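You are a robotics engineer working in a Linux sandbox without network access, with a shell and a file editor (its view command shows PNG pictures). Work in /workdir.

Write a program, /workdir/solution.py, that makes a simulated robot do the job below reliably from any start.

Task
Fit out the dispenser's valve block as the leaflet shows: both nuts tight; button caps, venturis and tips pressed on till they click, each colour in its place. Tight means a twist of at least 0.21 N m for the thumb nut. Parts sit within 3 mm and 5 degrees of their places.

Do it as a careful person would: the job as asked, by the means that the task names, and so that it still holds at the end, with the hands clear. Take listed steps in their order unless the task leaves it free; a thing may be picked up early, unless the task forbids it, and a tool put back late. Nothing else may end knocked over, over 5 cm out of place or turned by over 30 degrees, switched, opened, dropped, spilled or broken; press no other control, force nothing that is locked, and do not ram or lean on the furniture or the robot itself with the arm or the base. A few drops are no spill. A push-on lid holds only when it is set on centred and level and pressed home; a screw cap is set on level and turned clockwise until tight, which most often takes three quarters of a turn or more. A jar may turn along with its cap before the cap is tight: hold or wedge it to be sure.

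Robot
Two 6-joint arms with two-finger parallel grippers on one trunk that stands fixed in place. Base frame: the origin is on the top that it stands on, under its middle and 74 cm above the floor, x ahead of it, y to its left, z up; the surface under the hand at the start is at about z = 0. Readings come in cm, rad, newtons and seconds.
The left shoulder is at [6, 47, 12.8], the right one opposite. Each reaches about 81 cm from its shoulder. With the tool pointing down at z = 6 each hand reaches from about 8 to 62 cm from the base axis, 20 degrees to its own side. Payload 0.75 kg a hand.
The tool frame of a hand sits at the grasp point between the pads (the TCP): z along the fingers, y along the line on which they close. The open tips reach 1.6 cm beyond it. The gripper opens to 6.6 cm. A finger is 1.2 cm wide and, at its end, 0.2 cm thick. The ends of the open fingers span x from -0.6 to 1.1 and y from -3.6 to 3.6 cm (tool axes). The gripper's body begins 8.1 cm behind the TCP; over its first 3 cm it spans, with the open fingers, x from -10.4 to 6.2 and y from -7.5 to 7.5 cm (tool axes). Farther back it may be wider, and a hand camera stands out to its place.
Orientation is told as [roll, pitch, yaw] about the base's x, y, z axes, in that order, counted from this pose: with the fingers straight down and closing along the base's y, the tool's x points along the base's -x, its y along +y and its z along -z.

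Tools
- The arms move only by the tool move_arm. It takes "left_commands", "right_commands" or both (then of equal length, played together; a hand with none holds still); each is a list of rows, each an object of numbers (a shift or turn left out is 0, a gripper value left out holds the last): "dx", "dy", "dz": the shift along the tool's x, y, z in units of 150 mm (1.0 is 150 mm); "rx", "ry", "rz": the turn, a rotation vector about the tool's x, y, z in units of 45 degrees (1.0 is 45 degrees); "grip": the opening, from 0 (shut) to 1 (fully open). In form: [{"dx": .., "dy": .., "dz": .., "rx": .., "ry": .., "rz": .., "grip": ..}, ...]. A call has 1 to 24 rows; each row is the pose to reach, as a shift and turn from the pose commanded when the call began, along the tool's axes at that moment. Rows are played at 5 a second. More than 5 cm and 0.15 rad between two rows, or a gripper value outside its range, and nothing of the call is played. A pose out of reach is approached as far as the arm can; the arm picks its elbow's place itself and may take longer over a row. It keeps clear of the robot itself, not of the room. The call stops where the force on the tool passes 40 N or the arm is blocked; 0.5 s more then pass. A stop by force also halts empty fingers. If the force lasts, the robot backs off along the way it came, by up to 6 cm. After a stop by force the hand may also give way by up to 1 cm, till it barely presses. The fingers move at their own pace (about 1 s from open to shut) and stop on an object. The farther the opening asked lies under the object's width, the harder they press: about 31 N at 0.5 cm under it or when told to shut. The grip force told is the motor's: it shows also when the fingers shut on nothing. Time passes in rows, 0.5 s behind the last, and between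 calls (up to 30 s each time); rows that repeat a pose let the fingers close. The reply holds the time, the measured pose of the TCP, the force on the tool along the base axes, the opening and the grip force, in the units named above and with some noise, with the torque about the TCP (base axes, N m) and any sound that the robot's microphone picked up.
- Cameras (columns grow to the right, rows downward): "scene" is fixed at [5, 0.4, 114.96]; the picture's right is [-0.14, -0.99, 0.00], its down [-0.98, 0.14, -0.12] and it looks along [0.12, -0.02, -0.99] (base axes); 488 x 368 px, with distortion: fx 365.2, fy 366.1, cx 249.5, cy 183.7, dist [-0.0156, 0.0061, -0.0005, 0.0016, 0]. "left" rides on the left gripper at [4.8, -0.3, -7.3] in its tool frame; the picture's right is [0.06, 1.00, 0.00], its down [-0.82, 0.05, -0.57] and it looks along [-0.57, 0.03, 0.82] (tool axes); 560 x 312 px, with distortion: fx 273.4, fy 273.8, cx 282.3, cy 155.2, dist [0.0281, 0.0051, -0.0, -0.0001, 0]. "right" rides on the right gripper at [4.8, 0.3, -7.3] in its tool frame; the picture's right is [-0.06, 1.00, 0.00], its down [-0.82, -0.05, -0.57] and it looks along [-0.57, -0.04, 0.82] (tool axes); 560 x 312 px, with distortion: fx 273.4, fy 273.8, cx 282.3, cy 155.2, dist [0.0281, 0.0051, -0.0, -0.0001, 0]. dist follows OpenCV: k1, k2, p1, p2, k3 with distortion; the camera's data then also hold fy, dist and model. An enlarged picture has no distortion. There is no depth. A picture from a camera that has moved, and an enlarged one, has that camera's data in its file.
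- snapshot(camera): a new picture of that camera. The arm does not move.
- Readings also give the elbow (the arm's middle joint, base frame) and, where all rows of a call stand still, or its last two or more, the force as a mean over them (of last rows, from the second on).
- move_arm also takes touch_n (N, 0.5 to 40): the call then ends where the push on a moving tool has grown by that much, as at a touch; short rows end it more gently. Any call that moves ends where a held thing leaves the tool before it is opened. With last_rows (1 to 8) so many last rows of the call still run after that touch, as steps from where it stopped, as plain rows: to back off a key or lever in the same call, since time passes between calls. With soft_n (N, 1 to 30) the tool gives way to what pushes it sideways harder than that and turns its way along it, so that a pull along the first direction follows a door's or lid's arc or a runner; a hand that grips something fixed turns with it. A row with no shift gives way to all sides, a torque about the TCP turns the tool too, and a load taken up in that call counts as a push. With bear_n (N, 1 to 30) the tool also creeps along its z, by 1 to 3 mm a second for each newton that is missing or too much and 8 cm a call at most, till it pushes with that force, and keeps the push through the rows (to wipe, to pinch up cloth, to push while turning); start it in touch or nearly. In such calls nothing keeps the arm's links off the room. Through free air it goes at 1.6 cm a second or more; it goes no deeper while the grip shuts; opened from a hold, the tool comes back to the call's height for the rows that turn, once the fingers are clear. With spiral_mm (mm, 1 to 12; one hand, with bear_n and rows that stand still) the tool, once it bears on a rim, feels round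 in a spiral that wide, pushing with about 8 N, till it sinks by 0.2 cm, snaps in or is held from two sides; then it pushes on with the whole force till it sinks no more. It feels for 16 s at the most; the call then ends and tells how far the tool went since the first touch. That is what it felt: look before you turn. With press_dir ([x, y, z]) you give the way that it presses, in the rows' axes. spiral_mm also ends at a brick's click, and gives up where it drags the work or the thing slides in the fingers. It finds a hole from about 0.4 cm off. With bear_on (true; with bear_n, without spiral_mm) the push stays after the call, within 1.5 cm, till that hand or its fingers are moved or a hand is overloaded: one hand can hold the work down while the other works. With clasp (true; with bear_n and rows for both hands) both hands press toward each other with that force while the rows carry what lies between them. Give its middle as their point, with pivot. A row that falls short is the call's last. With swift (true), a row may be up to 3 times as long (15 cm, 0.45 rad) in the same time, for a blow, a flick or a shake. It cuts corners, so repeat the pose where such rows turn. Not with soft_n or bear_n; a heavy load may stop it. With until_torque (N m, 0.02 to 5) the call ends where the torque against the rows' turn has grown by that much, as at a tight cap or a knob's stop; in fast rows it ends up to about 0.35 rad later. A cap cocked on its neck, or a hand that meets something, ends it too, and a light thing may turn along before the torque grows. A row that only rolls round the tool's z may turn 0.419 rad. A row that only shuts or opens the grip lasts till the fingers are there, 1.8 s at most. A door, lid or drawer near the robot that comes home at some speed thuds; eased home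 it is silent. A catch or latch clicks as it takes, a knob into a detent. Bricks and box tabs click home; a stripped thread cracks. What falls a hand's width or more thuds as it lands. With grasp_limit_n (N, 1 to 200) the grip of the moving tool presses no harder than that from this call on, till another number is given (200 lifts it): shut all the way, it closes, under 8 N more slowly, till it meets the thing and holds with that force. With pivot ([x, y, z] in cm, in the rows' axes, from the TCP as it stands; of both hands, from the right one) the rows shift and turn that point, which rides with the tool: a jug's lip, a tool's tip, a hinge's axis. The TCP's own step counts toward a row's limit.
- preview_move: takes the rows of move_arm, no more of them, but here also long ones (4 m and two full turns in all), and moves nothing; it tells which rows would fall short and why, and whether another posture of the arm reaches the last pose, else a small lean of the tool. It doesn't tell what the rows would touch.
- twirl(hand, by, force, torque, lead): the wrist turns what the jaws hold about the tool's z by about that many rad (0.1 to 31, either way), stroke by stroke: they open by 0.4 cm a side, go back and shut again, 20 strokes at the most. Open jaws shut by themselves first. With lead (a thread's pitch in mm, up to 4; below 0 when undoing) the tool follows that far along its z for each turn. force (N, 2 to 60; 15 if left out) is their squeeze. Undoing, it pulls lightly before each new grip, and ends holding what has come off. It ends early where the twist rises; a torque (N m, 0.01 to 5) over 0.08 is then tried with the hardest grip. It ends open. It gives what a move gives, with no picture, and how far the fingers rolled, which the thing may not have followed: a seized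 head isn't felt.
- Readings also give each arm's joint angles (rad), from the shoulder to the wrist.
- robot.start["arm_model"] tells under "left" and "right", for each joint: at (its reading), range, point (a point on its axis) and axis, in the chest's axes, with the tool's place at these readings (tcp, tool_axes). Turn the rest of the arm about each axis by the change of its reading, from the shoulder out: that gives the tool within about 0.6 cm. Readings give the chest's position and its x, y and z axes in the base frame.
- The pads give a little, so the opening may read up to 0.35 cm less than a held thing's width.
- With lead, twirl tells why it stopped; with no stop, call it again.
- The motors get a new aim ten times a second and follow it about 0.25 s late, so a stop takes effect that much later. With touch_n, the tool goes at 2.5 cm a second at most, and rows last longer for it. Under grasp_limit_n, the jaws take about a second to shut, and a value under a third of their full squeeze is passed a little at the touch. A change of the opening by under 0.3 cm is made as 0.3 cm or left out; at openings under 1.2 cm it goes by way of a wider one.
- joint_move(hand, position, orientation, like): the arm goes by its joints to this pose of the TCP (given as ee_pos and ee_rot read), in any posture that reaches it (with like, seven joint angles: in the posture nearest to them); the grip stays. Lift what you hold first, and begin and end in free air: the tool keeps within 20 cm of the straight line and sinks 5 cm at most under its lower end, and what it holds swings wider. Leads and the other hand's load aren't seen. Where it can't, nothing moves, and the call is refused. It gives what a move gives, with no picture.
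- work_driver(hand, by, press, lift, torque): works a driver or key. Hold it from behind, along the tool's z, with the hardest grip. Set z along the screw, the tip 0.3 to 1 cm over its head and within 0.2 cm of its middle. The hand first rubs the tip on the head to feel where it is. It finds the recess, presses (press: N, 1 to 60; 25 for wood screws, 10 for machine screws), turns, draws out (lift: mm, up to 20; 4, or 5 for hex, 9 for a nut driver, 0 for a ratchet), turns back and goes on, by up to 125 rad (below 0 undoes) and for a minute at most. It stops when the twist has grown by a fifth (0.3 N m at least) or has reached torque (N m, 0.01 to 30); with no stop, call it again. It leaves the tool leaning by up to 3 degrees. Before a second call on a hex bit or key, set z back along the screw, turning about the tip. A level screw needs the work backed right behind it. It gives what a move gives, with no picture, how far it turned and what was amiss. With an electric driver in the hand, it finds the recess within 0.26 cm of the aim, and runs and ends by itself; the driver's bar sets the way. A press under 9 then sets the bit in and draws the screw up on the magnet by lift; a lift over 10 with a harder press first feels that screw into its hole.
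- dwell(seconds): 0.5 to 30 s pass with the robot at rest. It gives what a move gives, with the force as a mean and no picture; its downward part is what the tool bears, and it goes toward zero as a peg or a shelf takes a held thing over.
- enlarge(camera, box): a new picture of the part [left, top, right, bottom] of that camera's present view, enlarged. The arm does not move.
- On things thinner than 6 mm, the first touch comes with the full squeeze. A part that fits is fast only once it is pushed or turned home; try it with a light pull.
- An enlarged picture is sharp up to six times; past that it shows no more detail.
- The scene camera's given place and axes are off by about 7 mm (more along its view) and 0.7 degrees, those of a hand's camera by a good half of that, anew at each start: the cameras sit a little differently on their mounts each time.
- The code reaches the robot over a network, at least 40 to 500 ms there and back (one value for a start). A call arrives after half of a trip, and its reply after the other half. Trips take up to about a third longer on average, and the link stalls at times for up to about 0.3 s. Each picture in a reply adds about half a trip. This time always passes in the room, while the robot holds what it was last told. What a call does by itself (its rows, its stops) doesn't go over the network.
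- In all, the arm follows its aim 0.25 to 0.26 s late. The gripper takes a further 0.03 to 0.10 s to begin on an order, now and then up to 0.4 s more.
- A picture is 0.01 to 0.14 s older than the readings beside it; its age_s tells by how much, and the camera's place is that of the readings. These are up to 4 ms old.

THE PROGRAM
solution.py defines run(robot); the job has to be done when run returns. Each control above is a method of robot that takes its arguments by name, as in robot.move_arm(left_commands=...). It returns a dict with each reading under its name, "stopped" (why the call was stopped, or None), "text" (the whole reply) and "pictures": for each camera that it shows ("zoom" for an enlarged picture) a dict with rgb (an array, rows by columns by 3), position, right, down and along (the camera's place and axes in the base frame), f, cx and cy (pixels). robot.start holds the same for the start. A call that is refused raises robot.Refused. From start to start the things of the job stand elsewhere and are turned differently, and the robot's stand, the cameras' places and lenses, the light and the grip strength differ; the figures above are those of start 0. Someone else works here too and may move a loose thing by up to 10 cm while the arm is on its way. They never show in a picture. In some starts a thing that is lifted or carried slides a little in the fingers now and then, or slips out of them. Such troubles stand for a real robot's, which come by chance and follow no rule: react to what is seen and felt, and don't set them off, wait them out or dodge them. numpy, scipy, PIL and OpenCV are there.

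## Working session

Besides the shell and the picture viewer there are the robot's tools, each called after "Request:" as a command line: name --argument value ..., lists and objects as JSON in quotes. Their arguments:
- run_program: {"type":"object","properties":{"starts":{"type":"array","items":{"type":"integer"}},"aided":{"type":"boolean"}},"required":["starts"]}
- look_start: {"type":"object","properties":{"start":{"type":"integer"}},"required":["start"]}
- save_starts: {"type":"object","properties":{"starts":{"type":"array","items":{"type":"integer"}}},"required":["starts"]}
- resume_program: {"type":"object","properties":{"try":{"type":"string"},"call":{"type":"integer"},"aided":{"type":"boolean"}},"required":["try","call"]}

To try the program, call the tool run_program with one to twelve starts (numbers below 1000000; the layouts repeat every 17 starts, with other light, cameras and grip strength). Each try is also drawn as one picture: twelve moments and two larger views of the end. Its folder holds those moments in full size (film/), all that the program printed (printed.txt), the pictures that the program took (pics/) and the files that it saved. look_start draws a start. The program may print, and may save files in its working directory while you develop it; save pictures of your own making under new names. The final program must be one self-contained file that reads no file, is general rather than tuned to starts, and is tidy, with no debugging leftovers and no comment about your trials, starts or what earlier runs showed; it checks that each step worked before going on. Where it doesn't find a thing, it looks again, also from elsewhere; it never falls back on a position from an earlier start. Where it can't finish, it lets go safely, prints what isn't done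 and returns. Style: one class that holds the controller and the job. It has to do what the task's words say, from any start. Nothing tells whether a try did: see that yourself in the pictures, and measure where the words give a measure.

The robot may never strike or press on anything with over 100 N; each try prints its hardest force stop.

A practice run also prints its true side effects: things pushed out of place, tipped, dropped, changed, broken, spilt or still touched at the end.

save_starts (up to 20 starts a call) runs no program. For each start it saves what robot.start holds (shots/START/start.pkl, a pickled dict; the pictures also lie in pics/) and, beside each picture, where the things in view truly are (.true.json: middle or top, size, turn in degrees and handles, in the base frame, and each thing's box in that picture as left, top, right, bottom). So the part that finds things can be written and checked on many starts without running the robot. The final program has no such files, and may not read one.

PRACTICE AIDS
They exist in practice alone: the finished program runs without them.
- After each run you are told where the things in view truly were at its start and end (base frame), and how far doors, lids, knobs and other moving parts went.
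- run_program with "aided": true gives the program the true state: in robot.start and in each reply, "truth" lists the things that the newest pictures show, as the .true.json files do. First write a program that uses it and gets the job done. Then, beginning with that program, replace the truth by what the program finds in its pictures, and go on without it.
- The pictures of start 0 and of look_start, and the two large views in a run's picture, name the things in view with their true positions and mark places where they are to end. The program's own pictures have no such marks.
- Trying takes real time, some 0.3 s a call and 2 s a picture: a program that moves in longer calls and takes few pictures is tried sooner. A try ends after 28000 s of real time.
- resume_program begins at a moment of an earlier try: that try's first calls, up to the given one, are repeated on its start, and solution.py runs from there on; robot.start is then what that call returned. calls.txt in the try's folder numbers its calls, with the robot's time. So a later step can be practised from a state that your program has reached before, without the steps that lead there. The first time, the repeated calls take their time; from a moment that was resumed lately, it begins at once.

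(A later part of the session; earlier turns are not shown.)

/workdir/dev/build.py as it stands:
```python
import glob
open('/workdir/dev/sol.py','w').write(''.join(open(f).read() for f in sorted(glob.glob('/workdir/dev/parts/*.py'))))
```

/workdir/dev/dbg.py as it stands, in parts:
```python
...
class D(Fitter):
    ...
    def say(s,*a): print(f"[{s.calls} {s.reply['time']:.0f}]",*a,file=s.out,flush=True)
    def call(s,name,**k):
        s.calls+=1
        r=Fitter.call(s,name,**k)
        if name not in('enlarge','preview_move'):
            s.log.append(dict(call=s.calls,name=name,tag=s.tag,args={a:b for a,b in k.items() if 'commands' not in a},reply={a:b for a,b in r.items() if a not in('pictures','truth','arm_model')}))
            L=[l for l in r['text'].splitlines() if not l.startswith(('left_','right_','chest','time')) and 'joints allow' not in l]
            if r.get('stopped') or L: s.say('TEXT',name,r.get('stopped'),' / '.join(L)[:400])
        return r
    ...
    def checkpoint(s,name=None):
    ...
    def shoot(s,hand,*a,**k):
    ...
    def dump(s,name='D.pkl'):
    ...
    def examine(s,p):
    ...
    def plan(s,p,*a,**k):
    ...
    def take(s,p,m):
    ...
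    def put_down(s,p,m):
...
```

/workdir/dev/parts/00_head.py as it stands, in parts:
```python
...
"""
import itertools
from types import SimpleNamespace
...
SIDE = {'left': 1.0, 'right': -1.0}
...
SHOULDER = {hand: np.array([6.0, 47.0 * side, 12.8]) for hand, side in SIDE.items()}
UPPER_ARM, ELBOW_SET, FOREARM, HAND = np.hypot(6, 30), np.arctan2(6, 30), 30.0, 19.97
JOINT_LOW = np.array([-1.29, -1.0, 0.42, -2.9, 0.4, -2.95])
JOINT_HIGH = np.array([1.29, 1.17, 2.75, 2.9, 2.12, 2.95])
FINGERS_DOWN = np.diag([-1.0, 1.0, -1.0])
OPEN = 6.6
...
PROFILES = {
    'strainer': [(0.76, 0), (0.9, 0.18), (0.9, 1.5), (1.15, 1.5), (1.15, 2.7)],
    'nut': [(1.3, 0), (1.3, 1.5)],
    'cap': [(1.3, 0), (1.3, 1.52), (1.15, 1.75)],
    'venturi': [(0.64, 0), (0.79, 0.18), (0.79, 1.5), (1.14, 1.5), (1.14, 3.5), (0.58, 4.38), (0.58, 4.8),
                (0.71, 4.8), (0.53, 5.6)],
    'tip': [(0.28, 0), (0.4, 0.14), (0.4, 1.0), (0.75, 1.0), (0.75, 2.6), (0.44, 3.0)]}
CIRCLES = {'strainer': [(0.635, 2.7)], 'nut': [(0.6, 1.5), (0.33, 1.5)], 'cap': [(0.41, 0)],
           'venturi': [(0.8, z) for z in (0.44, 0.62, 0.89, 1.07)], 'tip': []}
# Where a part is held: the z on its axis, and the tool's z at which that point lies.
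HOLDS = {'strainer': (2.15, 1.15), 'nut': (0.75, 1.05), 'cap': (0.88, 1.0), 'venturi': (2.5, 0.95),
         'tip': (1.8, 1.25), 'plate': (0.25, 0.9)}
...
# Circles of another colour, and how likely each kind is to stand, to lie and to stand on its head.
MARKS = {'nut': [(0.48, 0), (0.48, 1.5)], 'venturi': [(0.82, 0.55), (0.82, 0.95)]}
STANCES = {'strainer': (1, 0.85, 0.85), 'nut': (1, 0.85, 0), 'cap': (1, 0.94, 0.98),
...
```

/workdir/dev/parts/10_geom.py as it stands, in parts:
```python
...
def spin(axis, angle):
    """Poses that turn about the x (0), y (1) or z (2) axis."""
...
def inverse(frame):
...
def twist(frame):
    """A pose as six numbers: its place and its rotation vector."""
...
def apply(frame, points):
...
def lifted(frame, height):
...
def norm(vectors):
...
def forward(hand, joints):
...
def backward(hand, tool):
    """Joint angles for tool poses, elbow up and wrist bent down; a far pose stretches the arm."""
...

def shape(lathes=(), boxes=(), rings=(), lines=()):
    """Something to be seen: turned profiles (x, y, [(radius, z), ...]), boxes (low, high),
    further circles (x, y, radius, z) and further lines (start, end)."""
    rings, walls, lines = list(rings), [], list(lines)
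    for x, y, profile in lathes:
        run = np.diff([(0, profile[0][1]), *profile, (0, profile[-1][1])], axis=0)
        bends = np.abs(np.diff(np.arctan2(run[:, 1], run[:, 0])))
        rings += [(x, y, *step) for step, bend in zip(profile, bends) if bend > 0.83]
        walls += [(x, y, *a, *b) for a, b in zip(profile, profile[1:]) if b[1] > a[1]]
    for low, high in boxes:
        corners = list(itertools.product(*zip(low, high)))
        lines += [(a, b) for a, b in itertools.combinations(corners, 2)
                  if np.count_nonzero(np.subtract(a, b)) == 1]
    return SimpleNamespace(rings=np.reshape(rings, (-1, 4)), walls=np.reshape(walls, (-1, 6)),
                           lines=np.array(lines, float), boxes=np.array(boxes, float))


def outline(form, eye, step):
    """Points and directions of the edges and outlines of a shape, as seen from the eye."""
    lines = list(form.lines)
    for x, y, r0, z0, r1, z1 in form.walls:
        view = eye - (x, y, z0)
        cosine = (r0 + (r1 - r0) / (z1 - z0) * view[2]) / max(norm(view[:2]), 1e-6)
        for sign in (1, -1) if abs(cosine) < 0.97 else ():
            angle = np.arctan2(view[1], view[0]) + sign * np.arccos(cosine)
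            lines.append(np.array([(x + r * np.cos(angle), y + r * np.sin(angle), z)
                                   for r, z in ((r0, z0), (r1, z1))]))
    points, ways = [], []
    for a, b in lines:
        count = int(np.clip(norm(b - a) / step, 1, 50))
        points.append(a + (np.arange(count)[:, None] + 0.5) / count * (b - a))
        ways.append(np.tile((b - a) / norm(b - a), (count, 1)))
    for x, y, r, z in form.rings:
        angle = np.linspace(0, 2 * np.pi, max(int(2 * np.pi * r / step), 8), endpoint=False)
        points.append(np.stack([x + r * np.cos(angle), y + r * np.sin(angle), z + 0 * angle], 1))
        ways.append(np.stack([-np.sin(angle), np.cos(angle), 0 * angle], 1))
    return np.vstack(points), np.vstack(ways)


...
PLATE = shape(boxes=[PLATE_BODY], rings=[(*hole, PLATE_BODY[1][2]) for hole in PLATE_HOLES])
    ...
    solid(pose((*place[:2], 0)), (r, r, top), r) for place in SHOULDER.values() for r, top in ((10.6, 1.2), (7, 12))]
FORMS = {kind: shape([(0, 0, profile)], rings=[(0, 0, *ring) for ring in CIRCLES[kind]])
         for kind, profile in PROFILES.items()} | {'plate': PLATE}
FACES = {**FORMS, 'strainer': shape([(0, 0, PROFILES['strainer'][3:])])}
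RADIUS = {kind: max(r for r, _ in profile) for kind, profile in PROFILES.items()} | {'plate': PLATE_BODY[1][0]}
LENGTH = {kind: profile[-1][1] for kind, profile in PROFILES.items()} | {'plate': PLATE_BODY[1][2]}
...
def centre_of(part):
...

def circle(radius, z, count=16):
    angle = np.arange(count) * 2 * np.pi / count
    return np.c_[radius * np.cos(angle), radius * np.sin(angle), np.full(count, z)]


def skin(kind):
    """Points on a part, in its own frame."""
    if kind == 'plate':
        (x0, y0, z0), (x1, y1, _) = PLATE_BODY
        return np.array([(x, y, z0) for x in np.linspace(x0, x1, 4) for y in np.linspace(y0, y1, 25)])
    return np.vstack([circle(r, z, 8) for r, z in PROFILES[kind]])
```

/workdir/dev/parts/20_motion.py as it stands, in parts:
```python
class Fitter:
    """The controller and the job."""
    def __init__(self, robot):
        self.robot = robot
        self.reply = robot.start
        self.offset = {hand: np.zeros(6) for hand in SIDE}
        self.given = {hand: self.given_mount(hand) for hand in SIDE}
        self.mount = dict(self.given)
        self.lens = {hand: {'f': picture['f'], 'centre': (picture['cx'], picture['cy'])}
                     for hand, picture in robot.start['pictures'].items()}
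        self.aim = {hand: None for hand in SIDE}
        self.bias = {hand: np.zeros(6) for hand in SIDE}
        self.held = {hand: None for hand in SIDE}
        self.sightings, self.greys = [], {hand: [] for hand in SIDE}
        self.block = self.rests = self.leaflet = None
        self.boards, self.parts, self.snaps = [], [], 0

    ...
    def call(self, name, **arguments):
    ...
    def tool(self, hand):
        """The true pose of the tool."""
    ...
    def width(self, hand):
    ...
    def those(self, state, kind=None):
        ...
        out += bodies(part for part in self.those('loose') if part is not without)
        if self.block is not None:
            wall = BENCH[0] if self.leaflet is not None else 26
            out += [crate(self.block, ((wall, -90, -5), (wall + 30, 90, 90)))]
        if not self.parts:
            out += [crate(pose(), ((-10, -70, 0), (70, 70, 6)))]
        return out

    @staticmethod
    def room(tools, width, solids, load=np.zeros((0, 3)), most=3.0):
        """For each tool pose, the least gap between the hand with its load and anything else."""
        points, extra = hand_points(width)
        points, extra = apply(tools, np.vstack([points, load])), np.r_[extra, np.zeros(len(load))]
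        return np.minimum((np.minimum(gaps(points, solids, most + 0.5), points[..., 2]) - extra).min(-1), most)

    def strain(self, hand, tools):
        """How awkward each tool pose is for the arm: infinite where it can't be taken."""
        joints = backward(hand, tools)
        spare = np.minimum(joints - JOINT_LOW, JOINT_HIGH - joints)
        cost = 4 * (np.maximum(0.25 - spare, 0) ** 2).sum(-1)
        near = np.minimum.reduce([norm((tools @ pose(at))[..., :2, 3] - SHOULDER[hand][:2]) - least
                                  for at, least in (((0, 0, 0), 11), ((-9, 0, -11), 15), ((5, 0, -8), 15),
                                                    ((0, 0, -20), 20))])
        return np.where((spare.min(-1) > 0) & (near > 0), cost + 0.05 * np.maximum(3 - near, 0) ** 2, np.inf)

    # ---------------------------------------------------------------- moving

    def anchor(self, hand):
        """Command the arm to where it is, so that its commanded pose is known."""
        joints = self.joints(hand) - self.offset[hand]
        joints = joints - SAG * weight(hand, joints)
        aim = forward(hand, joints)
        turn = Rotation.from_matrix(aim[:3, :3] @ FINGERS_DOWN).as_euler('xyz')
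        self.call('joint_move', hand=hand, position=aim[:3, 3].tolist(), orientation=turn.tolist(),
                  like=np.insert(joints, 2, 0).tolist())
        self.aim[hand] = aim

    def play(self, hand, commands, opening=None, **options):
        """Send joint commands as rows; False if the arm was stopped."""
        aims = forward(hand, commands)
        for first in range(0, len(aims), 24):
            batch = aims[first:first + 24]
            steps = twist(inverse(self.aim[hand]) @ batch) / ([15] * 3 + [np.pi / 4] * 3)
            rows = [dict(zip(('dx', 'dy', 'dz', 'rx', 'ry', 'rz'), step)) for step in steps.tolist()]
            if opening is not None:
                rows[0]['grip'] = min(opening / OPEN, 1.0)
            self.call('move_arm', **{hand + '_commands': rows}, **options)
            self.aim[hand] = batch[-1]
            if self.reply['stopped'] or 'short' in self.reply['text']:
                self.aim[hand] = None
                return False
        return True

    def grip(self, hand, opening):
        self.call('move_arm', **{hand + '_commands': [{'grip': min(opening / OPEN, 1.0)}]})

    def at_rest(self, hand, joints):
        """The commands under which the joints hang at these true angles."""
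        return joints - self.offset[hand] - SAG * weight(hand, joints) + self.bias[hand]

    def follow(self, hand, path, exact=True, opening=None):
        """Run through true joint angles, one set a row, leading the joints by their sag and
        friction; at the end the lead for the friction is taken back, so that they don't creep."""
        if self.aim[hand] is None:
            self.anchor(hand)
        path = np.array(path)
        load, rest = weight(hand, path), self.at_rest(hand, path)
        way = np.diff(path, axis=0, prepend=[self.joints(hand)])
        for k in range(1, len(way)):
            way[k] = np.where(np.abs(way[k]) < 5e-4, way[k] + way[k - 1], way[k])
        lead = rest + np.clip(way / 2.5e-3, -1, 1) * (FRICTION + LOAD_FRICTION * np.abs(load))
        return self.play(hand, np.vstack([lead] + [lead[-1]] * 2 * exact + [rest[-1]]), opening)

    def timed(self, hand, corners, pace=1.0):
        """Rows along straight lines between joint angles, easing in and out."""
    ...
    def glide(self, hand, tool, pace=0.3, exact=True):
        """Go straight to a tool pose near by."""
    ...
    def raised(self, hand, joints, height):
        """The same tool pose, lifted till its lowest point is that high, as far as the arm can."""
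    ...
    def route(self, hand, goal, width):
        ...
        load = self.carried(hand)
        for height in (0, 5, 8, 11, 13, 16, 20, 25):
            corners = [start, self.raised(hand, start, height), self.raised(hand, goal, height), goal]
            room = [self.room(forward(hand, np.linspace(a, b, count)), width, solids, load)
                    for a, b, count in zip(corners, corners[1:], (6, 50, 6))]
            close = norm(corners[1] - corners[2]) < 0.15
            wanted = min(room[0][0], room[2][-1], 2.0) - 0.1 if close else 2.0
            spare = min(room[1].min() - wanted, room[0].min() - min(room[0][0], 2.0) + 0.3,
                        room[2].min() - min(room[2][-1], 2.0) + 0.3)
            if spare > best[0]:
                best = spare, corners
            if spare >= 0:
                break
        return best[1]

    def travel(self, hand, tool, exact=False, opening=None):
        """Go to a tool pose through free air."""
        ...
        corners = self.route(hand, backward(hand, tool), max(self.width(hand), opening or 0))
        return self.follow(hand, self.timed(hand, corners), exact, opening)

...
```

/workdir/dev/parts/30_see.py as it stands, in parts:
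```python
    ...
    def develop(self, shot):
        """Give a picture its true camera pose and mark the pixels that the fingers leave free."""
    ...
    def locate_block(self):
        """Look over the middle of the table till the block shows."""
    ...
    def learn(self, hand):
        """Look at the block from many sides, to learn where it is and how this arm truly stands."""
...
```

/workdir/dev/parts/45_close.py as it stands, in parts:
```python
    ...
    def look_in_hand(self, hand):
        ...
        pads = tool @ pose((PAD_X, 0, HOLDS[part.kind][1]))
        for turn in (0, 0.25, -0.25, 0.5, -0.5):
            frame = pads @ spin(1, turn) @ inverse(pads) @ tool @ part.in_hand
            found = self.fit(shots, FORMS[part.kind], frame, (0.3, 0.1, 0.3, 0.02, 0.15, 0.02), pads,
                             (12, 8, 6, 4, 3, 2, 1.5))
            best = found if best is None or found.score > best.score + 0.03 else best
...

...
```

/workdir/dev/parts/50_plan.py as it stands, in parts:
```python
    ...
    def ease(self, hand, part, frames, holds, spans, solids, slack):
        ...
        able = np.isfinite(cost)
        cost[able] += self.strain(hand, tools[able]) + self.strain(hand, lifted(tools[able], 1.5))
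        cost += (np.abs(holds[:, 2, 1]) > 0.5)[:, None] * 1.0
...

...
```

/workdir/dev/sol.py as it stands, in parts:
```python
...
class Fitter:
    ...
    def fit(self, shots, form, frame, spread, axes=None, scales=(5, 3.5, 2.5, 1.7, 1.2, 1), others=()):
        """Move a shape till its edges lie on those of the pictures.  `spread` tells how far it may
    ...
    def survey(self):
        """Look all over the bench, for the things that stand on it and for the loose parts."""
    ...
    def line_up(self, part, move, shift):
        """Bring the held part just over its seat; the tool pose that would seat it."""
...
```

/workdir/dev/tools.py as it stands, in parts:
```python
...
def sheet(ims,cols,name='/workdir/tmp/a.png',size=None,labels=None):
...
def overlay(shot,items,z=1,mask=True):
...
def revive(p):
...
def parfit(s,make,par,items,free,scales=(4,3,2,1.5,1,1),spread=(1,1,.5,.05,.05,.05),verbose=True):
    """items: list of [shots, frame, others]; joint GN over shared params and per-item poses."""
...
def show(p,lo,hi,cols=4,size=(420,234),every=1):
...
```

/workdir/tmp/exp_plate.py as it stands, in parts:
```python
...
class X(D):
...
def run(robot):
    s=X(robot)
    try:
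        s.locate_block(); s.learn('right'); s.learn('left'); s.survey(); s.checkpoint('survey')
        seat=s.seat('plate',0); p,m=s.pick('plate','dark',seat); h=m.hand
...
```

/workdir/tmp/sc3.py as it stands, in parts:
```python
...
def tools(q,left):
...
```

```bash
cd /workdir && cat > dev/ed.py <<'E'
def sub(path,a,b):
    path='/workdir/dev/parts/'+path if '/' not in path else path
    t=open(path).read(); assert t.count(a)==1,(path,a,t.count(a))
    open(path,'w').write(t.replace(a,b))
def cut(path,a,b,new):
    path='/workdir/dev/parts/'+path if '/' not in path else path
    t=open(path).read(); assert t.count(a)==1,(path,a,t.count(a)); i=t.index(a); j=t.index(b,i+1) if b else len(t)
    open(path,'w').write(t[:i]+new+t[j:])
E
python - <<'E'
import sys; sys.path.insert(0,'dev')
from ed import *
m='20_motion.py'
cut(m,'    def strain(','    def grip(','''    @staticmethod
    def own_room(hand, tools, width):
        """About how far the hand is from where the arm would refuse it for its own base."""
        points = apply(tools, [(0, width / 2, -1.7), (0, -width / 2, -1.7), (0, 0, -11.2), (-5.6, 0, -17.4)])
        away = np.hypot(norm(points[..., :2] - SHOULDER[hand][:2]), np.maximum(points[..., 2] - 3.5, 0))
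        return (away - (13.8, 13.8, 18.2, 19.5)).min(-1)

    def strain(self, hand, tools, width=OPEN):
        """How awkward each tool pose is for the arm: infinite where it can't be taken."""
        joints, near = backward(hand, tools), self.own_room(hand, tools, width)
        spare = np.minimum(joints - JOINT_LOW, JOINT_HIGH - joints)
        cost = 4 * (np.maximum(0.25 - spare, 0) ** 2).sum(-1) + 0.4 * np.maximum(2.5 - near, 0) ** 2
        for failed in self.failed[hand]:
            cost += 2 * np.exp(-(norm((tools - failed)[..., :3, 3]) / 3) ** 2
                               - ((tools - failed)[..., :3, :3] ** 2).sum((-1, -2)) / 0.2)
        return np.where((spare.min(-1) > 0) & (near > -0.8), cost, np.inf)

    # ---------------------------------------------------------------- moving

    def lose_aim(self, hand):
        """The arm's commanded pose is no longer known: guess it from where the arm hangs."""
        self.aim[hand] = forward(hand, self.at_rest(hand, self.joints(hand)))
        self.adrift.add(hand)

    def regain_aim(self, hand):
        """Lift the hand clear and give the arm its aim in full, for the rows that follow."""
        start = self.joints(hand)
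        self.follow(hand, self.timed(hand, [start, self.raised(hand, start, 8)], 0.6), False)
        aim = self.aim[hand]
        turn = Rotation.from_matrix(aim[:3, :3] @ FINGERS_DOWN).as_euler('xyz')
        with contextlib.suppress(self.robot.Refused):
            self.call('joint_move', hand=hand, position=aim[:3, 3].tolist(), orientation=turn.tolist(),
                      like=np.insert(backward(hand, aim), 2, 0).tolist())
            self.adrift.discard(hand)

    def play(self, hand, commands, opening=None):
        """Send joint commands as rows; False if the arm was stopped or fell short."""
        aims = forward(hand, commands)
        for first in range(0, len(aims), 24):
            batch = aims[first:first + 24]
            steps = twist(inverse(self.aim[hand]) @ batch) / ([15] * 3 + [np.pi / 4] * 3)
            rows = [dict(zip(('dx', 'dy', 'dz', 'rx', 'ry', 'rz'), step)) for step in steps.tolist()]
            if opening is not None:
                rows[0]['grip'] = min(opening / OPEN, 1.0)
            self.call('move_arm', **{hand + '_commands': rows})
            self.aim[hand] = batch[-1]
            if self.reply['stopped'] or 'short by' in self.reply['text']:
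                self.lose_aim(hand)
                return False
        return True

''')
sub(m,'''        if self.aim[hand] is None:
            self.anchor(hand)
        path =''','''        path =''')
sub(m,'''        if self.aim[hand] is None:
            self.anchor(hand)
        corners''','''        if hand in self.adrift:
            self.regain_aim(hand)
        corners''')
sub(m,"        self.aim = {hand: None for hand in SIDE}\n","")
sub(m,"        self.sightings, self.greys","        self.failed = {hand: [] for hand in SIDE}\n        self.aim, self.adrift = {}, set()\n        for hand in SIDE:\n            self.lose_aim(hand)\n        self.sightings, self.greys")
cut(m,"        for height in (0, 5, 8","            if spare > best","""        for height in (0, 5, 8, 11, 13, 16, 20, 25):
            corners = [start, self.raised(hand, start, height), self.raised(hand, goal, height), goal]
            legs = [forward(hand, np.linspace(a, b, count)) for a, b, count in zip(corners, corners[1:], (6, 50, 6))]
            room = [np.minimum(self.room(leg, width, solids, load), self.own_room(hand, leg, width))
                    for leg in legs]
            close = norm(corners[1] - corners[2]) < 0.15
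            wanted = min(room[0][0], room[2][-1], 2.0) - 0.1 if close else 2.0
            spare = min(room[1].min() - wanted, room[0].min() - min(room[0][0], 2.0) + 0.3,
                        room[2].min() - min(room[2][-1], 2.0) + 0.3)
""")
sub(m,"        return self.follow(hand, self.timed(hand, corners), exact, opening)","""        arrived = self.follow(hand, self.timed(hand, corners), exact, opening)
        if not arrived:
            self.failed[hand].append(tool)
        return arrived""")
sub('00_head.py','import itertools','import contextlib\nimport itertools')
sub('00_head.py','np.array([-1.29, -1.0,','np.array([-1.08, -0.9,')
sub('50_plan.py','self.strain(hand, tools[able]) + self.strain(hand, lifted(tools[able], 1.5))','sum(self.strain(hand, lifted(tools[able], rise), spans[0] + slack) for rise in (0, 1.5))')
E
python dev/build.py; cp tmp/exp_plate.py solution.py
python - <<'E'
t=open('/workdir/solution.py').read()
t=t.replace("s=X(robot)","s=X(robot,'/workdir/runs/017_start0/cp109.pkl')").replace("s.locate_block(); s.learn('right'); s.learn('left'); s.survey(); s.checkpoint('survey')","s.lose_aim('right')")
open('/workdir/solution.py','w').write(t)
E
```

```text
(no output)
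```

Request:
resume_program --try "017_start0" --call 109 --aided true

```text
start 0: the program ran to its end; ended at 292 s after 58 calls; force stops 0; side effects: thumb nut is still touched; picture: runs/020_start0/film.png
truly, at the start (base frame, cm): inlet strainer middle [12.5, 28.2, 1.4], turned -7.0 degrees; inlet strainer middle [45.1, 23.9, 1.4], turned -120.0 degrees; inlet strainer middle [18.3, 11.8, 1.4], turned -115.0 degrees; inlet strainer middle [23.0, 33.2, 1.4], turned 42.0 degrees; retaining plate middle [45.8, -5.1, 1.8], turned -91.0 degrees; venturi middle [38.1, 40.4, 1.2], turned 161.0 degrees; metering tip middle [25.1, -54.0, 0.8], turned -155.0 degrees; button cap middle [29.2, -43.4, 2.7], turned 95.0 degrees; venturi middle [35.3, 13.9, 1.2], turned 70.0 degrees; metering tip middle [39.7, -25.1, 0.8], turned -40.0 degrees; button cap middle [33.6, -27.2, 1.3], turned 36.0 degrees; venturi middle [52.6, 19.2, 1.2], turned -79.0 degrees; metering tip middle [23.8, -27.8, 0.8], turned -49.0 degrees; button cap middle [29.2, -52.3, 0.9], turned 156.0 degrees; venturi middle [60.8, 25.3, 1.2], turned 63.0 degrees; metering tip middle [26.3, -46.9, 0.8], turned -122.0 degrees
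truly, at the end (base frame, cm): inlet strainer middle [12.5, 28.2, 1.4], turned -7.0 degrees; inlet strainer middle [45.1, 23.9, 1.4], turned -120.0 degrees; inlet strainer middle [18.3, 11.8, 1.4], turned -115.0 degrees; inlet strainer middle [23.0, 33.2, 1.4], turned 42.0 degrees; retaining plate middle [32.0, -6.6, 7.3], turned -90.0 degrees; venturi middle [38.1, 40.4, 1.2], turned 161.0 degrees; venturi middle [35.3, 13.9, 1.2], turned 70.0 degrees; metering tip middle [39.7, -25.1, 0.8], turned -40.0 degrees; button cap middle [33.6, -27.2, 1.3], turned 36.0 degrees; venturi middle [52.6, 19.2, 1.2], turned -79.0 degrees; metering tip middle [23.8, -27.8, 0.8], turned -49.0 degrees; button cap middle [29.2, -52.3, 0.9], turned 156.0 degrees; venturi middle [60.8, 25.3, 1.2], turned 63.0 degrees; button cap middle [53.0, -36.2, 0.9], turned 149.0 degrees; thumb nut middle [37.3, -14.7, 0.8], turned 74.0 degrees; thumb nut middle [32.0, -21.2, 9.6], turned 139.0 degrees
```

```bash
cd /workdir && cat $(ls -d runs/* | tail -1)/log.txt | cut -c1-500
```

```text
[109 211] EXAMINE plate/dark[46.6 -5.4  1.7]^:1.00
[114 221] revise - [] + []
[114 221]  identify True plate/dark[46.6 -5.3  1.7]^:1.00 [0.04 0.04 0.01] [0.95, 0.81]
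[114 221] PLAN plate/dark[46.6 -5.3  1.7]^:1.00 right 0.2 7 8 open 6.6 [32.91 -6.71  6.77] [0. 0. 1.] 0.0s
[119 230]  nudge 0.07->0.07 in 0 [0. 0. 0. 0. 0. 0.]
[121 233] take True [0.97] [-0.01  0.03  0.03] w 5.34 30.8 [2.3, 2.1, -1.7]
[122 236] checkpoint plate over real 9
[123 236]  in hand [0.94] [ 0.02  0.04 -0.03] [-0.13  0.2  -0.07] w 5.34
[123 236]  block 0.81 78 [ 0.04 -0.    0.02] [-0.01 -0.   -0.  ]
[130 246]  nudge 0.19->0.07 in 6 [-1.89 -2.65 -0.95  0.28  2.27 -0.24]
[131 246]  in hand [0.94] [ 0.  0. -0.] [ 0.08 -0.    0.01] w 5.34
[131 246]  block 0.75 81 [ 0.05 -0.02  0.02] [ 0.04 -0.02  0.01]
[138 256]  nudge 0.09->0.08 in 6 [-1.43 -1.67 -5.11  1.61  4.53  0.66]
[139 256]  in hand [0.94] [ 0. -0. -0.] [-0.03  0.   -0.01] w 5.34
[139 256]  block 0.74 78 [ 0.02  0.01 -0.01] [-0.04 -0.05  0.04]
[140 258] z 1.8 [-0.   -0.01  1.97  0.14  0.12 -0.1 ] [-0.1, 0.1, -2.0]
[141 260] z 1.2 [-0.12 -0.04  1.42  0.14  0.12 -0.05] [-0.9, 0.2, -3.0]
[142 262] z 0.6 [-0.12 -0.06  0.88  0.08  0.23 -0.04] [-1.7, -1.6, -2.3]
[143 264] z 0 [-0.07  0.01  0.18  0.24  0.05  0.04] [0.6, 0.6, -1.4]
[144 265]  push 5 [-0.06 -0.    0.11] [0.8, 1.6, 1.0] 5.34
[145 265]  in hand [0.87] [ 0.04 -0.01 -0.  ] [-0.39  0.06  0.02] w 5.34
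[148 270]  let go [0.8, 1.6, 1.0] [32.84 -6.78  6.86] [ 0.45 -0.15 57.  ]
[149 270] plate 0.8592814584780071 [-0.07 -0.11  0.05 -0.    0.    0.  ]
[149 270] checkpoint plate real 26
[149 270] EXAMINE nut/black[ 48.6 -29.2   0.8]^:0.84
[152 273] revise - [] + []
[152 273]  identify True nut/black[ 48.6 -29.    0.7]^:0.84 [-0.03  0.15 -0.  ] [0.56]
[152 273] PLAN nut/black[ 48.6 -29.    0.7]^:0.84 right 0.0 0 0 open 3.9 [ 32.79 -21.33   7.57] [0. 0. 1.] 0.0s
[157 280]  nudge 0.13->0.08 in 1 [-0.82 -0.67 -4.56  1.14  4.05  0.32]
[159 282] take True [0.52] [-0.05 -0.01  0.  ] w 2.68 31.2 [1.3, 0.4, -1.7]
[162 286]  in hand [0.56, 0.55, 0.48, 0.4, 0.41] [-0.16 -0.06  0.29] [0.19 1.8  0.03] w 2.68
[162 286]  block 0.69 204 [-0.02 -0.03  0.05] [-0.02 -0.02 -0.08]
[162 286] checkpoint nut over real 35
[163 288] z 1.3 [-0.03  0.08  1.41  0.03 -0.08 -0.06] [-0.4, -0.1, -1.3]
[164 290] z 1.0 [ 0.08  0.18  1.32  0.43 -0.2   0.1 ] [0.8, 1.8, 0.4]
[165 292] z 0.7 [ 0.03  0.08  0.89  0.28 -0.11  0.1 ] [0.9, 1.6, -2.9]
[167 292]  in hand [0.55, 0.55, 0.55, 0.38, 0.5] [-0.03 -0.01  0.04] [ 0.27 -0.2  -0.  ] w 2.68
```

```bash
cd /workdir && python - <<'E'
import sys; sys.path.insert(0,'/workdir/dev')
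from tools import *
s=revive('020_start0/D.pkl'); S=[sh for sh in s.shots if sh.call in (123,139,149,152,155,156,161,162,167)]
sheet([sh.rgb for sh in S],3,labels=[f'{sh.call} {sh.tag}' for sh in S])
E
```

```text
(no output)
```

View /workdir/tmp/a.png

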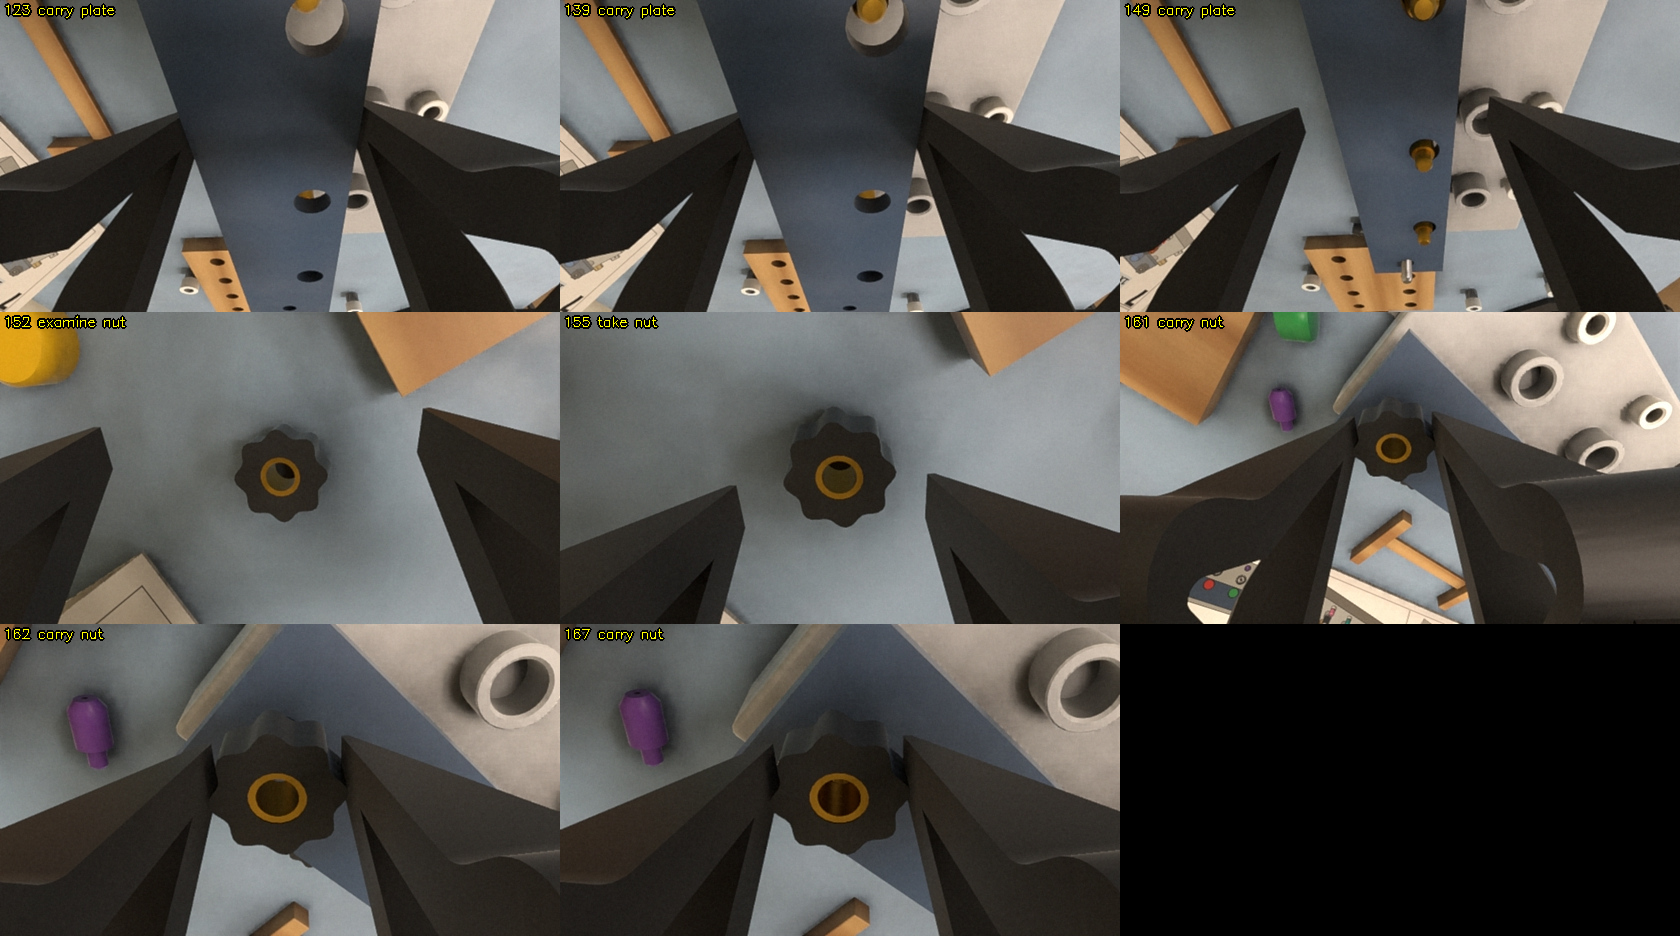

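```bash
cd /workdir && cat > tmp/nut.py <<'E'
import sys; sys.path.insert(0,'/workdir/dev')
from tools import *
s=revive('020_start0/D.pkl'); S={sh.call:s.develop(sh) for sh in s.shots}
def make(p):
    a=np.arange(49)*np.pi/24; r=p['r']+p['a']*np.cos(8*a)+p['b']*np.cos(16*a)
    L=[(u,v) for z in (0,p['h']) for P in [np.c_[r*np.cos(a),r*np.sin(a),z+0*a]] for u,v in zip(P,P[1:])]
    f=shape([(0,0,[(1.17,0),(1.17,p['h'])])],lines=L); f.rings=np.array([(0,0,p['bo'],p['h']),(0,0,p['bi'],p['h'])]); return f
par=dict(r=1.29,a=.1,b=.0,h=1.5,bo=.6,bi=.43)
nut=[p for p in s.parts if p.state=='held'][0]
items=[]
for calls,F in (((151,152,154,155),nut.frame),((161,162),S[162].tool@nut.in_hand),((166,167),S[167].tool@nut.in_hand)):
    sh=[S[c] for c in calls if c in S]
    fits=[s.fit(sh,make(par),F@spin(2,k*.2),(.3,.3,.06 if calls[0]==151 else .3,.01,.01,.3),scales=(8,6,4,3,2,1.5)) for k in range(4)]
    print([round(f.score,2) for f in fits]); items.append([sh,max(fits,key=lambda f:f.score).frame,[]])
par=parfit(s,make,par,items,list(par),spread=(.3,.3,.05,.02,.02,.2))
print([twist(it[1]) for it in items],twist(inverse(S[162].tool)@items[1][1]),twist(nut.in_hand))
sheet([overlay(it[0][-1],[(make(par),it[1])],2,False)[100:560,330:790] for it in items],3)
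E
python tmp/nut.py
```

```text
[np.float64(0.84), np.float64(0.84), np.float64(0.84), np.float64(0.84)]
[np.float64(0.68), np.float64(0.77), np.float64(0.77), np.float64(0.76)]
[np.float64(0.67), np.float64(0.75), np.float64(0.74), np.float64(0.74)]
{'r': 1.295, 'a': 0.115, 'b': -0.001, 'h': 1.292, 'bo': 0.581, 'bi': 0.426} score [0.83 0.84 0.84]
[array([ 48.614, -28.964,   0.066,   0.012,  -0.016,   0.328]), array([ 32.735, -21.311,   9.489,   0.023,  -0.003,   0.056]), array([ 32.81 , -21.268,   8.826,   0.054,  -0.048,   0.059])] [-0.083  0.022  2.079 -1.103  2.929 -0.025] [-0.129 -0.013  2.466  1.559 -2.697 -0.03 ]
```

View /workdir/tmp/a.png

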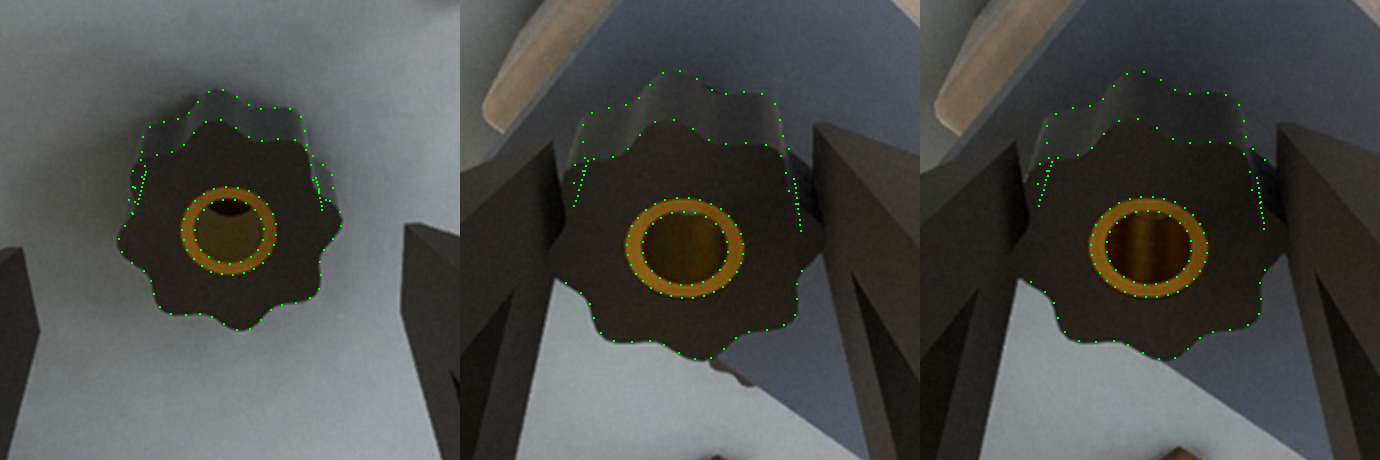

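```bash
cd /workdir && python - <<'E'
import sys; sys.path.insert(0,'dev')
from ed import *
g='10_geom.py'
sub(g,'''def shape(lathes=(), boxes=(), rings=(), lines=()):
    """Something to be seen: turned profiles (x, y, [(radius, z), ...]), boxes (low, high),
    further circles (x, y, radius, z) and further lines (start, end)."""''','''def shape(lathes=(), boxes=(), rings=(), lines=(), cores=()):
    """Something to be seen: turned profiles (x, y, [(radius, z), ...]), boxes (low, high), further
    circles (x, y, radius, z), further lines (start, end), and walls that hide but don't show."""''')
sub(g,"""walls=np.reshape(walls, (-1, 6)),
""","""sides=walls, walls=np.reshape([*walls, *cores], (-1, 6)),
""")
sub(g,"    for x, y, r0, z0, r1, z1 in form.walls:\n        view","    for x, y, r0, z0, r1, z1 in form.sides:\n        view")
sub(g,"""FORMS = {kind: shape([(0, 0, profile)], rings=[(0, 0, *ring) for ring in CIRCLES[kind]])
         for kind, profile in PROFILES.items()} | {'plate': PLATE}
FACES = {**FORMS, 'strainer': shape([(0, 0, PROFILES['strainer'][3:])])}
""","""FORMS = {kind: shape([(0, 0, PROFILES[kind])], rings=[(0, 0, *ring) for ring in rings])
         for kind, rings in CIRCLES.items()} | {'plate': PLATE, 'nut': nut_shape()}
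FACES = FORMS | {'strainer': shape([(0, 0, PROFILES['strainer'][3:])]), 'nut': shape([(0, 0, [(1.3, 0.2), (1.3, 1.5)])])}
""")
sub(g,"def outline(form",'''def circle(radius, z, count=16):
    angle = np.arange(count) * 2 * np.pi / count
    return np.c_[radius * np.cos(angle), radius * np.sin(angle), np.full(count, z)]


def nut_shape():
    """The thumb nut: a knob with eight lobes round a brass bush."""
    radii = 1.295 + 0.115 * np.cos(np.arange(48) * np.pi / 3)
    rims = [circle(radii, z, 48) for z in (0.2, 1.5)]
    return shape(rings=[(0, 0, 0.58, 1.5), (0, 0, 0.425, 1.5)], cores=[(0, 0, 1.18, 0.2, 1.18, 1.5)],
                 lines=[line for rim in rims for line in zip(rim, np.roll(rim, 1, 0))])


def outline(form''')
t=open('dev/parts/10_geom.py').read(); i=t.rindex('def circle('); j=t.index('def skin('); open('dev/parts/10_geom.py','w').write(t[:i]+t[j:])
h='00_head.py'
sub(h,"'nut': [(1.3, 0), (1.3, 1.5)],","'nut': [(1.38, 0), (1.38, 1.5)],")
sub(h,"'nut': [(0.6, 1.5), (0.33, 1.5)], ","")
sub(h,"[(0.48, 0), (0.48, 1.5)]","[(0.5, 0), (0.5, 1.5)]")
sub(h,"'nut': (0.75, 1.05)","'nut': (0.8, 1.05)")
sub('45_close.py',"found = self.fit(shots, FORMS[part.kind], frame, (0.3, 0.1, 0.3, 0.02, 0.15, 0.02), pads,\n                             (12, 8, 6, 4, 3, 2, 1.5))","found = self.fit(shots, FORMS[part.kind], frame, spread, pads, (12, 8, 6, 4, 3, 2, 1.5))")
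sub('45_close.py',"        for turn in (0, 0.25","        spread = (0.3, 0.1, 0.3, 0.02, 0.15, 0.3 if part.kind == 'nut' else 0.02)\n        for turn in (0, 0.25")
E
python dev/build.py
cat >> dev/dbg.py <<'E'
    def pick(s,kind,col,seat,near=None):
        for n in range(8):
            C=[p for p in s.those('loose',kind) if p.colour==col]
            p=max(C,key=lambda p:p.merit+p.examined) if near is None else min(C,key=lambda p:norm(centre_of(p)[:2]-near))
            near=centre_of(p)[:2]
            if not p.examined: s.examine(p); continue
            m=s.plan(p,seat)
            if m is None: return None,None
            if not s.take(p,m): continue
            if m.goal is seat: return p,m
            s.put_down(p,m); near=centre_of(p)[:2]
        return None,None
    def truth(s,name): return [(t['centre'],t['yaw'],t['tilt'],*[(k,v) for k,v in t.items() if k not in('name','centre','yaw','tilt','size','box','foot_top_z')]) for t in s.reply.get('truth',[]) if name in t['name']]
E
cat > solution.py <<'E'
import sys
sys.path.insert(0,'/workdir/dev')
from dbg import *
def run(robot):
    s=D(robot,'/workdir/runs/020_start0/cp149.pkl')
    try:
        seat=s.seat('nut',1); p,m=s.pick('nut','black',seat); h=m.hand
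        s.travel(h,lifted(m.put,2),True); T=s.line_up(p,m,(0,0,0))
        def t(w):
            s.shoot(h); s.say(w,((s.tool(h)-T)@p.in_hand)[:3,3],s.reply[h+'_contact_force'],s.reply[h+'_moment'],s.width(h),s.joints(h)[5],s.truth('nut'))
        for z in (1.2,0.8,0.4):
            s.glide(h,lifted(T,z),0.12); t(z)
        s.checkpoint('nut on')
        for k in range(5):
            r=s.call('twirl',hand=h,by=6.3,force=15,torque=0.35,lead=1.0); t('twirl')
    except Exception: s.say(traceback.format_exc())
    finally: s.dump()
E
```

```text
(no output)
```

Request:
resume_program --try "020_start0" --call 149 --aided true

```text
start 0: the program ran to its end; ended at 274 s after 1 calls; force stops 0; side effects: none; picture: runs/021_start0/film.png
truly, at the start (base frame, cm): inlet strainer middle [12.5, 28.2, 1.4], turned -7.0 degrees; inlet strainer middle [45.1, 23.9, 1.4], turned -120.0 degrees; inlet strainer middle [18.3, 11.8, 1.4], turned -115.0 degrees; inlet strainer middle [23.0, 33.2, 1.4], turned 42.0 degrees; retaining plate middle [45.8, -5.1, 1.8], turned -91.0 degrees; venturi middle [38.1, 40.4, 1.2], turned 161.0 degrees; metering tip middle [25.1, -54.0, 0.8], turned -155.0 degrees; button cap middle [29.2, -43.4, 2.7], turned 95.0 degrees; venturi middle [35.3, 13.9, 1.2], turned 70.0 degrees; metering tip middle [39.7, -25.1, 0.8], turned -40.0 degrees; button cap middle [33.6, -27.2, 1.3], turned 36.0 degrees; venturi middle [52.6, 19.2, 1.2], turned -79.0 degrees; metering tip middle [23.8, -27.8, 0.8], turned -49.0 degrees; button cap middle [29.2, -52.3, 0.9], turned 156.0 degrees; venturi middle [60.8, 25.3, 1.2], turned 63.0 degrees; metering tip middle [26.3, -46.9, 0.8], turned -122.0 degrees
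truly, at the end (base frame, cm): inlet strainer middle [12.5, 28.2, 1.4], turned -7.0 degrees; inlet strainer middle [45.1, 23.9, 1.4], turned -120.0 degrees; inlet strainer middle [18.3, 11.8, 1.4], turned -115.0 degrees; inlet strainer middle [23.0, 33.2, 1.4], turned 42.0 degrees; retaining plate middle [32.1, -6.5, 7.3], turned -90.0 degrees; venturi middle [38.1, 40.4, 1.2], turned 161.0 degrees; button cap middle [29.2, -43.4, 2.7], turned 95.0 degrees; venturi middle [35.3, 13.9, 1.2], turned 70.0 degrees; metering tip middle [39.7, -25.1, 0.8], turned -40.0 degrees; button cap middle [33.6, -27.2, 1.3], turned 36.0 degrees; venturi middle [52.6, 19.2, 1.2], turned -79.0 degrees; metering tip middle [23.8, -27.8, 0.8], turned -49.0 degrees; venturi middle [60.8, 25.3, 1.2], turned 63.0 degrees; button cap middle [53.0, -36.2, 0.9], turned 149.0 degrees; thumb nut middle [37.3, -14.7, 0.8], turned 74.0 degrees; thumb nut middle [48.0, -28.7, 0.8], turned 154.0 degrees
```

```bash
cd /workdir && cat $(ls -d runs/* | tail -1)/log.txt | cut -c1-500
```

```text
[149 273] EXAMINE nut/black[ 48.6 -29.2   0.8]^:0.84
[150 273] Traceback (most recent call last):
  File "solution.py", line 7, in run
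    seat=s.seat('nut',1); p,m=s.pick('nut','black',seat); h=m.hand
                              ~~~~~~^^^^^^^^^^^^^^^^^^^^
  File "/workdir/dev/dbg.py", line 75, in pick
    if not p.examined: s.examine(p); continue
                       ~~~~~~~~~^^^
  File "/workdir/dev/dbg.py", line 51, in examine
    s.tag='examine '+p.kind; s.say('EXAMINE',tell(p)); return Fitter.examine(s,p)
                                                              ~~~~~~~~~~~~~~^^^^^
  File "/workdir/dev/sol.py", line 1223, in examine
    self.travel(hand, min(options, key=lambda option: option.cost).tool, True, OPEN)
    ~~~~~~~~~~~^^^^^^^^^^^^^^^^^^^^^^^^^^^^^^^^^^^^^^^^^^^^^^^^^^^^^^^^^^^^^^^^^^^^^
  File "/workdir/dev/sol.py", line 665, in travel
    arrived = self.follow(hand, self.timed(hand, corners), exact, opening)
  File "/workdir/dev/sol.py", line 586, in follow
    return self.play(hand, np.vstack([lead] + [lead[-1]] * 2 * exact + [rest[-1]]), opening)
           ~~~~~~~~~^^^^^^^^^^^^^^^^^^^^^^^^^^^^^^^^^^^^^^^^^^^^^^^^^^^^^^^^^^^^^^^^^^^^^^^^
  File "/workdir/dev/dbg.py", line 32, in play
    ok=Fitter.play(s,hand,c,*a,**k); s.log[-1].update(hand=hand,commands=np.array(c),q0=q0,q=s.joints(hand)-s.offset[hand])
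  File "/workdir/dev/sol.py", line 563, in play
    self.call('move_arm', **{hand + '_commands': rows})
    ~~~~~~~~~^^^^^^^^^^^^^^^^^^^^^^^^^^^^^^^^^^^^^^^^^^
  File "/workdir/dev/dbg.py", line 20, in call
    r=Fitter.call(s,name,**k)
  File "/workdir/dev/sol.py", line 455, in call
    reply = getattr(self.robot, name)(**arguments)
           ~~~~~~~~~~~~^^
Refused: row 1 steps farther than a row can; nothing moved
```

```bash
cd /workdir && sed -n '107,112p;146,170p' runs/020_start0/calls.txt; wc -l runs/020_start0/calls.txt runs/017_start0/calls.txt; tail -3 runs/017_start0/calls.txt; head -3 runs/020_start0/calls.txt
```

```text
107 203.8 s enlarge
108 209.4 s move_arm
109 211.0 s move_arm
110 212.2 s move_arm
111 217.7 s move_arm
112 220.9 s move_arm
146 267.6 s move_arm
147 269.6 s move_arm
148 269.6 s enlarge
149 273.3 s move_arm
150 273.4 s enlarge
151 273.6 s enlarge
152 276.2 s move_arm
153 276.3 s enlarge
154 276.5 s enlarge
155 278.6 s move_arm
156 279.9 s move_arm
157 280.9 s move_arm
158 282.3 s move_arm
159 285.6 s move_arm
160 285.6 s enlarge
161 285.8 s enlarge
162 287.9 s move_arm
163 289.8 s move_arm
164 291.6 s move_arm
165 291.6 s enlarge
166 291.8 s enlarge
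 166 runs/020_start0/calls.txt
 109 runs/017_start0/calls.txt
 275 total
107 203.8 s enlarge
108 209.4 s move_arm
109 211.0 s move_arm
1 0.8 s joint_move
2 4.4 s move_arm
3 5.2 s joint_move
```

```bash
cd /workdir && python - <<'E'
import sys; sys.path.insert(0,'dev')
from ed import *
sub('dev/dbg.py',"""        s.calls+=1
        r=Fitter.call(s,name,**k)
""","""        try: r=Fitter.call(s,name,**k)
        except s.robot.Refused as e: s.say('REFUSED',name,e); raise
        s.calls+=1
""")
sub('./solution.py',"    try:\n","    s.calls=148\n    try:\n")
E
```

```text
(no output)
```

Request:
resume_program --try "020_start0" --call 148 --aided true

```text
start 0: the program ran to its end; ended at 442 s after 35 calls; force stops 0; side effects: none; picture: runs/022_start0/film.png
truly, at the start (base frame, cm): inlet strainer middle [12.5, 28.2, 1.4], turned -7.0 degrees; inlet strainer middle [45.1, 23.9, 1.4], turned -120.0 degrees; inlet strainer middle [18.3, 11.8, 1.4], turned -115.0 degrees; inlet strainer middle [23.0, 33.2, 1.4], turned 42.0 degrees; retaining plate middle [45.8, -5.1, 1.8], turned -91.0 degrees; venturi middle [38.1, 40.4, 1.2], turned 161.0 degrees; metering tip middle [25.1, -54.0, 0.8], turned -155.0 degrees; button cap middle [29.2, -43.4, 2.7], turned 95.0 degrees; venturi middle [35.3, 13.9, 1.2], turned 70.0 degrees; metering tip middle [39.7, -25.1, 0.8], turned -40.0 degrees; button cap middle [33.6, -27.2, 1.3], turned 36.0 degrees; venturi middle [52.6, 19.2, 1.2], turned -79.0 degrees; metering tip middle [23.8, -27.8, 0.8], turned -49.0 degrees; button cap middle [29.2, -52.3, 0.9], turned 156.0 degrees; venturi middle [60.8, 25.3, 1.2], turned 63.0 degrees; metering tip middle [26.3, -46.9, 0.8], turned -122.0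 degrees
truly, at the end (base frame, cm): inlet strainer middle [12.5, 28.2, 1.4], turned -7.0 degrees; inlet strainer middle [45.1, 23.9, 1.4], turned -120.0 degrees; inlet strainer middle [18.3, 11.8, 1.4], turned -115.0 degrees; inlet strainer middle [23.0, 33.2, 1.4], turned 42.0 degrees; retaining plate middle [32.1, -6.5, 7.3], turned -90.0 degrees; venturi middle [38.1, 40.4, 1.2], turned 161.0 degrees; venturi middle [35.3, 13.9, 1.2], turned 70.0 degrees; metering tip middle [39.7, -25.1, 0.8], turned -40.0 degrees; button cap middle [33.6, -27.2, 1.3], turned 36.0 degrees; venturi middle [52.6, 19.2, 1.2], turned -79.0 degrees; metering tip middle [23.8, -27.8, 0.8], turned -49.0 degrees; button cap middle [29.2, -52.3, 0.9], turned 156.0 degrees; venturi middle [60.8, 25.3, 1.2], turned 63.0 degrees; button cap middle [53.0, -36.2, 0.9], turned 149.0 degrees; thumb nut middle [37.3, -14.7, 0.8], turned 74.0 degrees; thumb nut middle [32.1, -21.1, 8.5], turned 159.0 degrees
```

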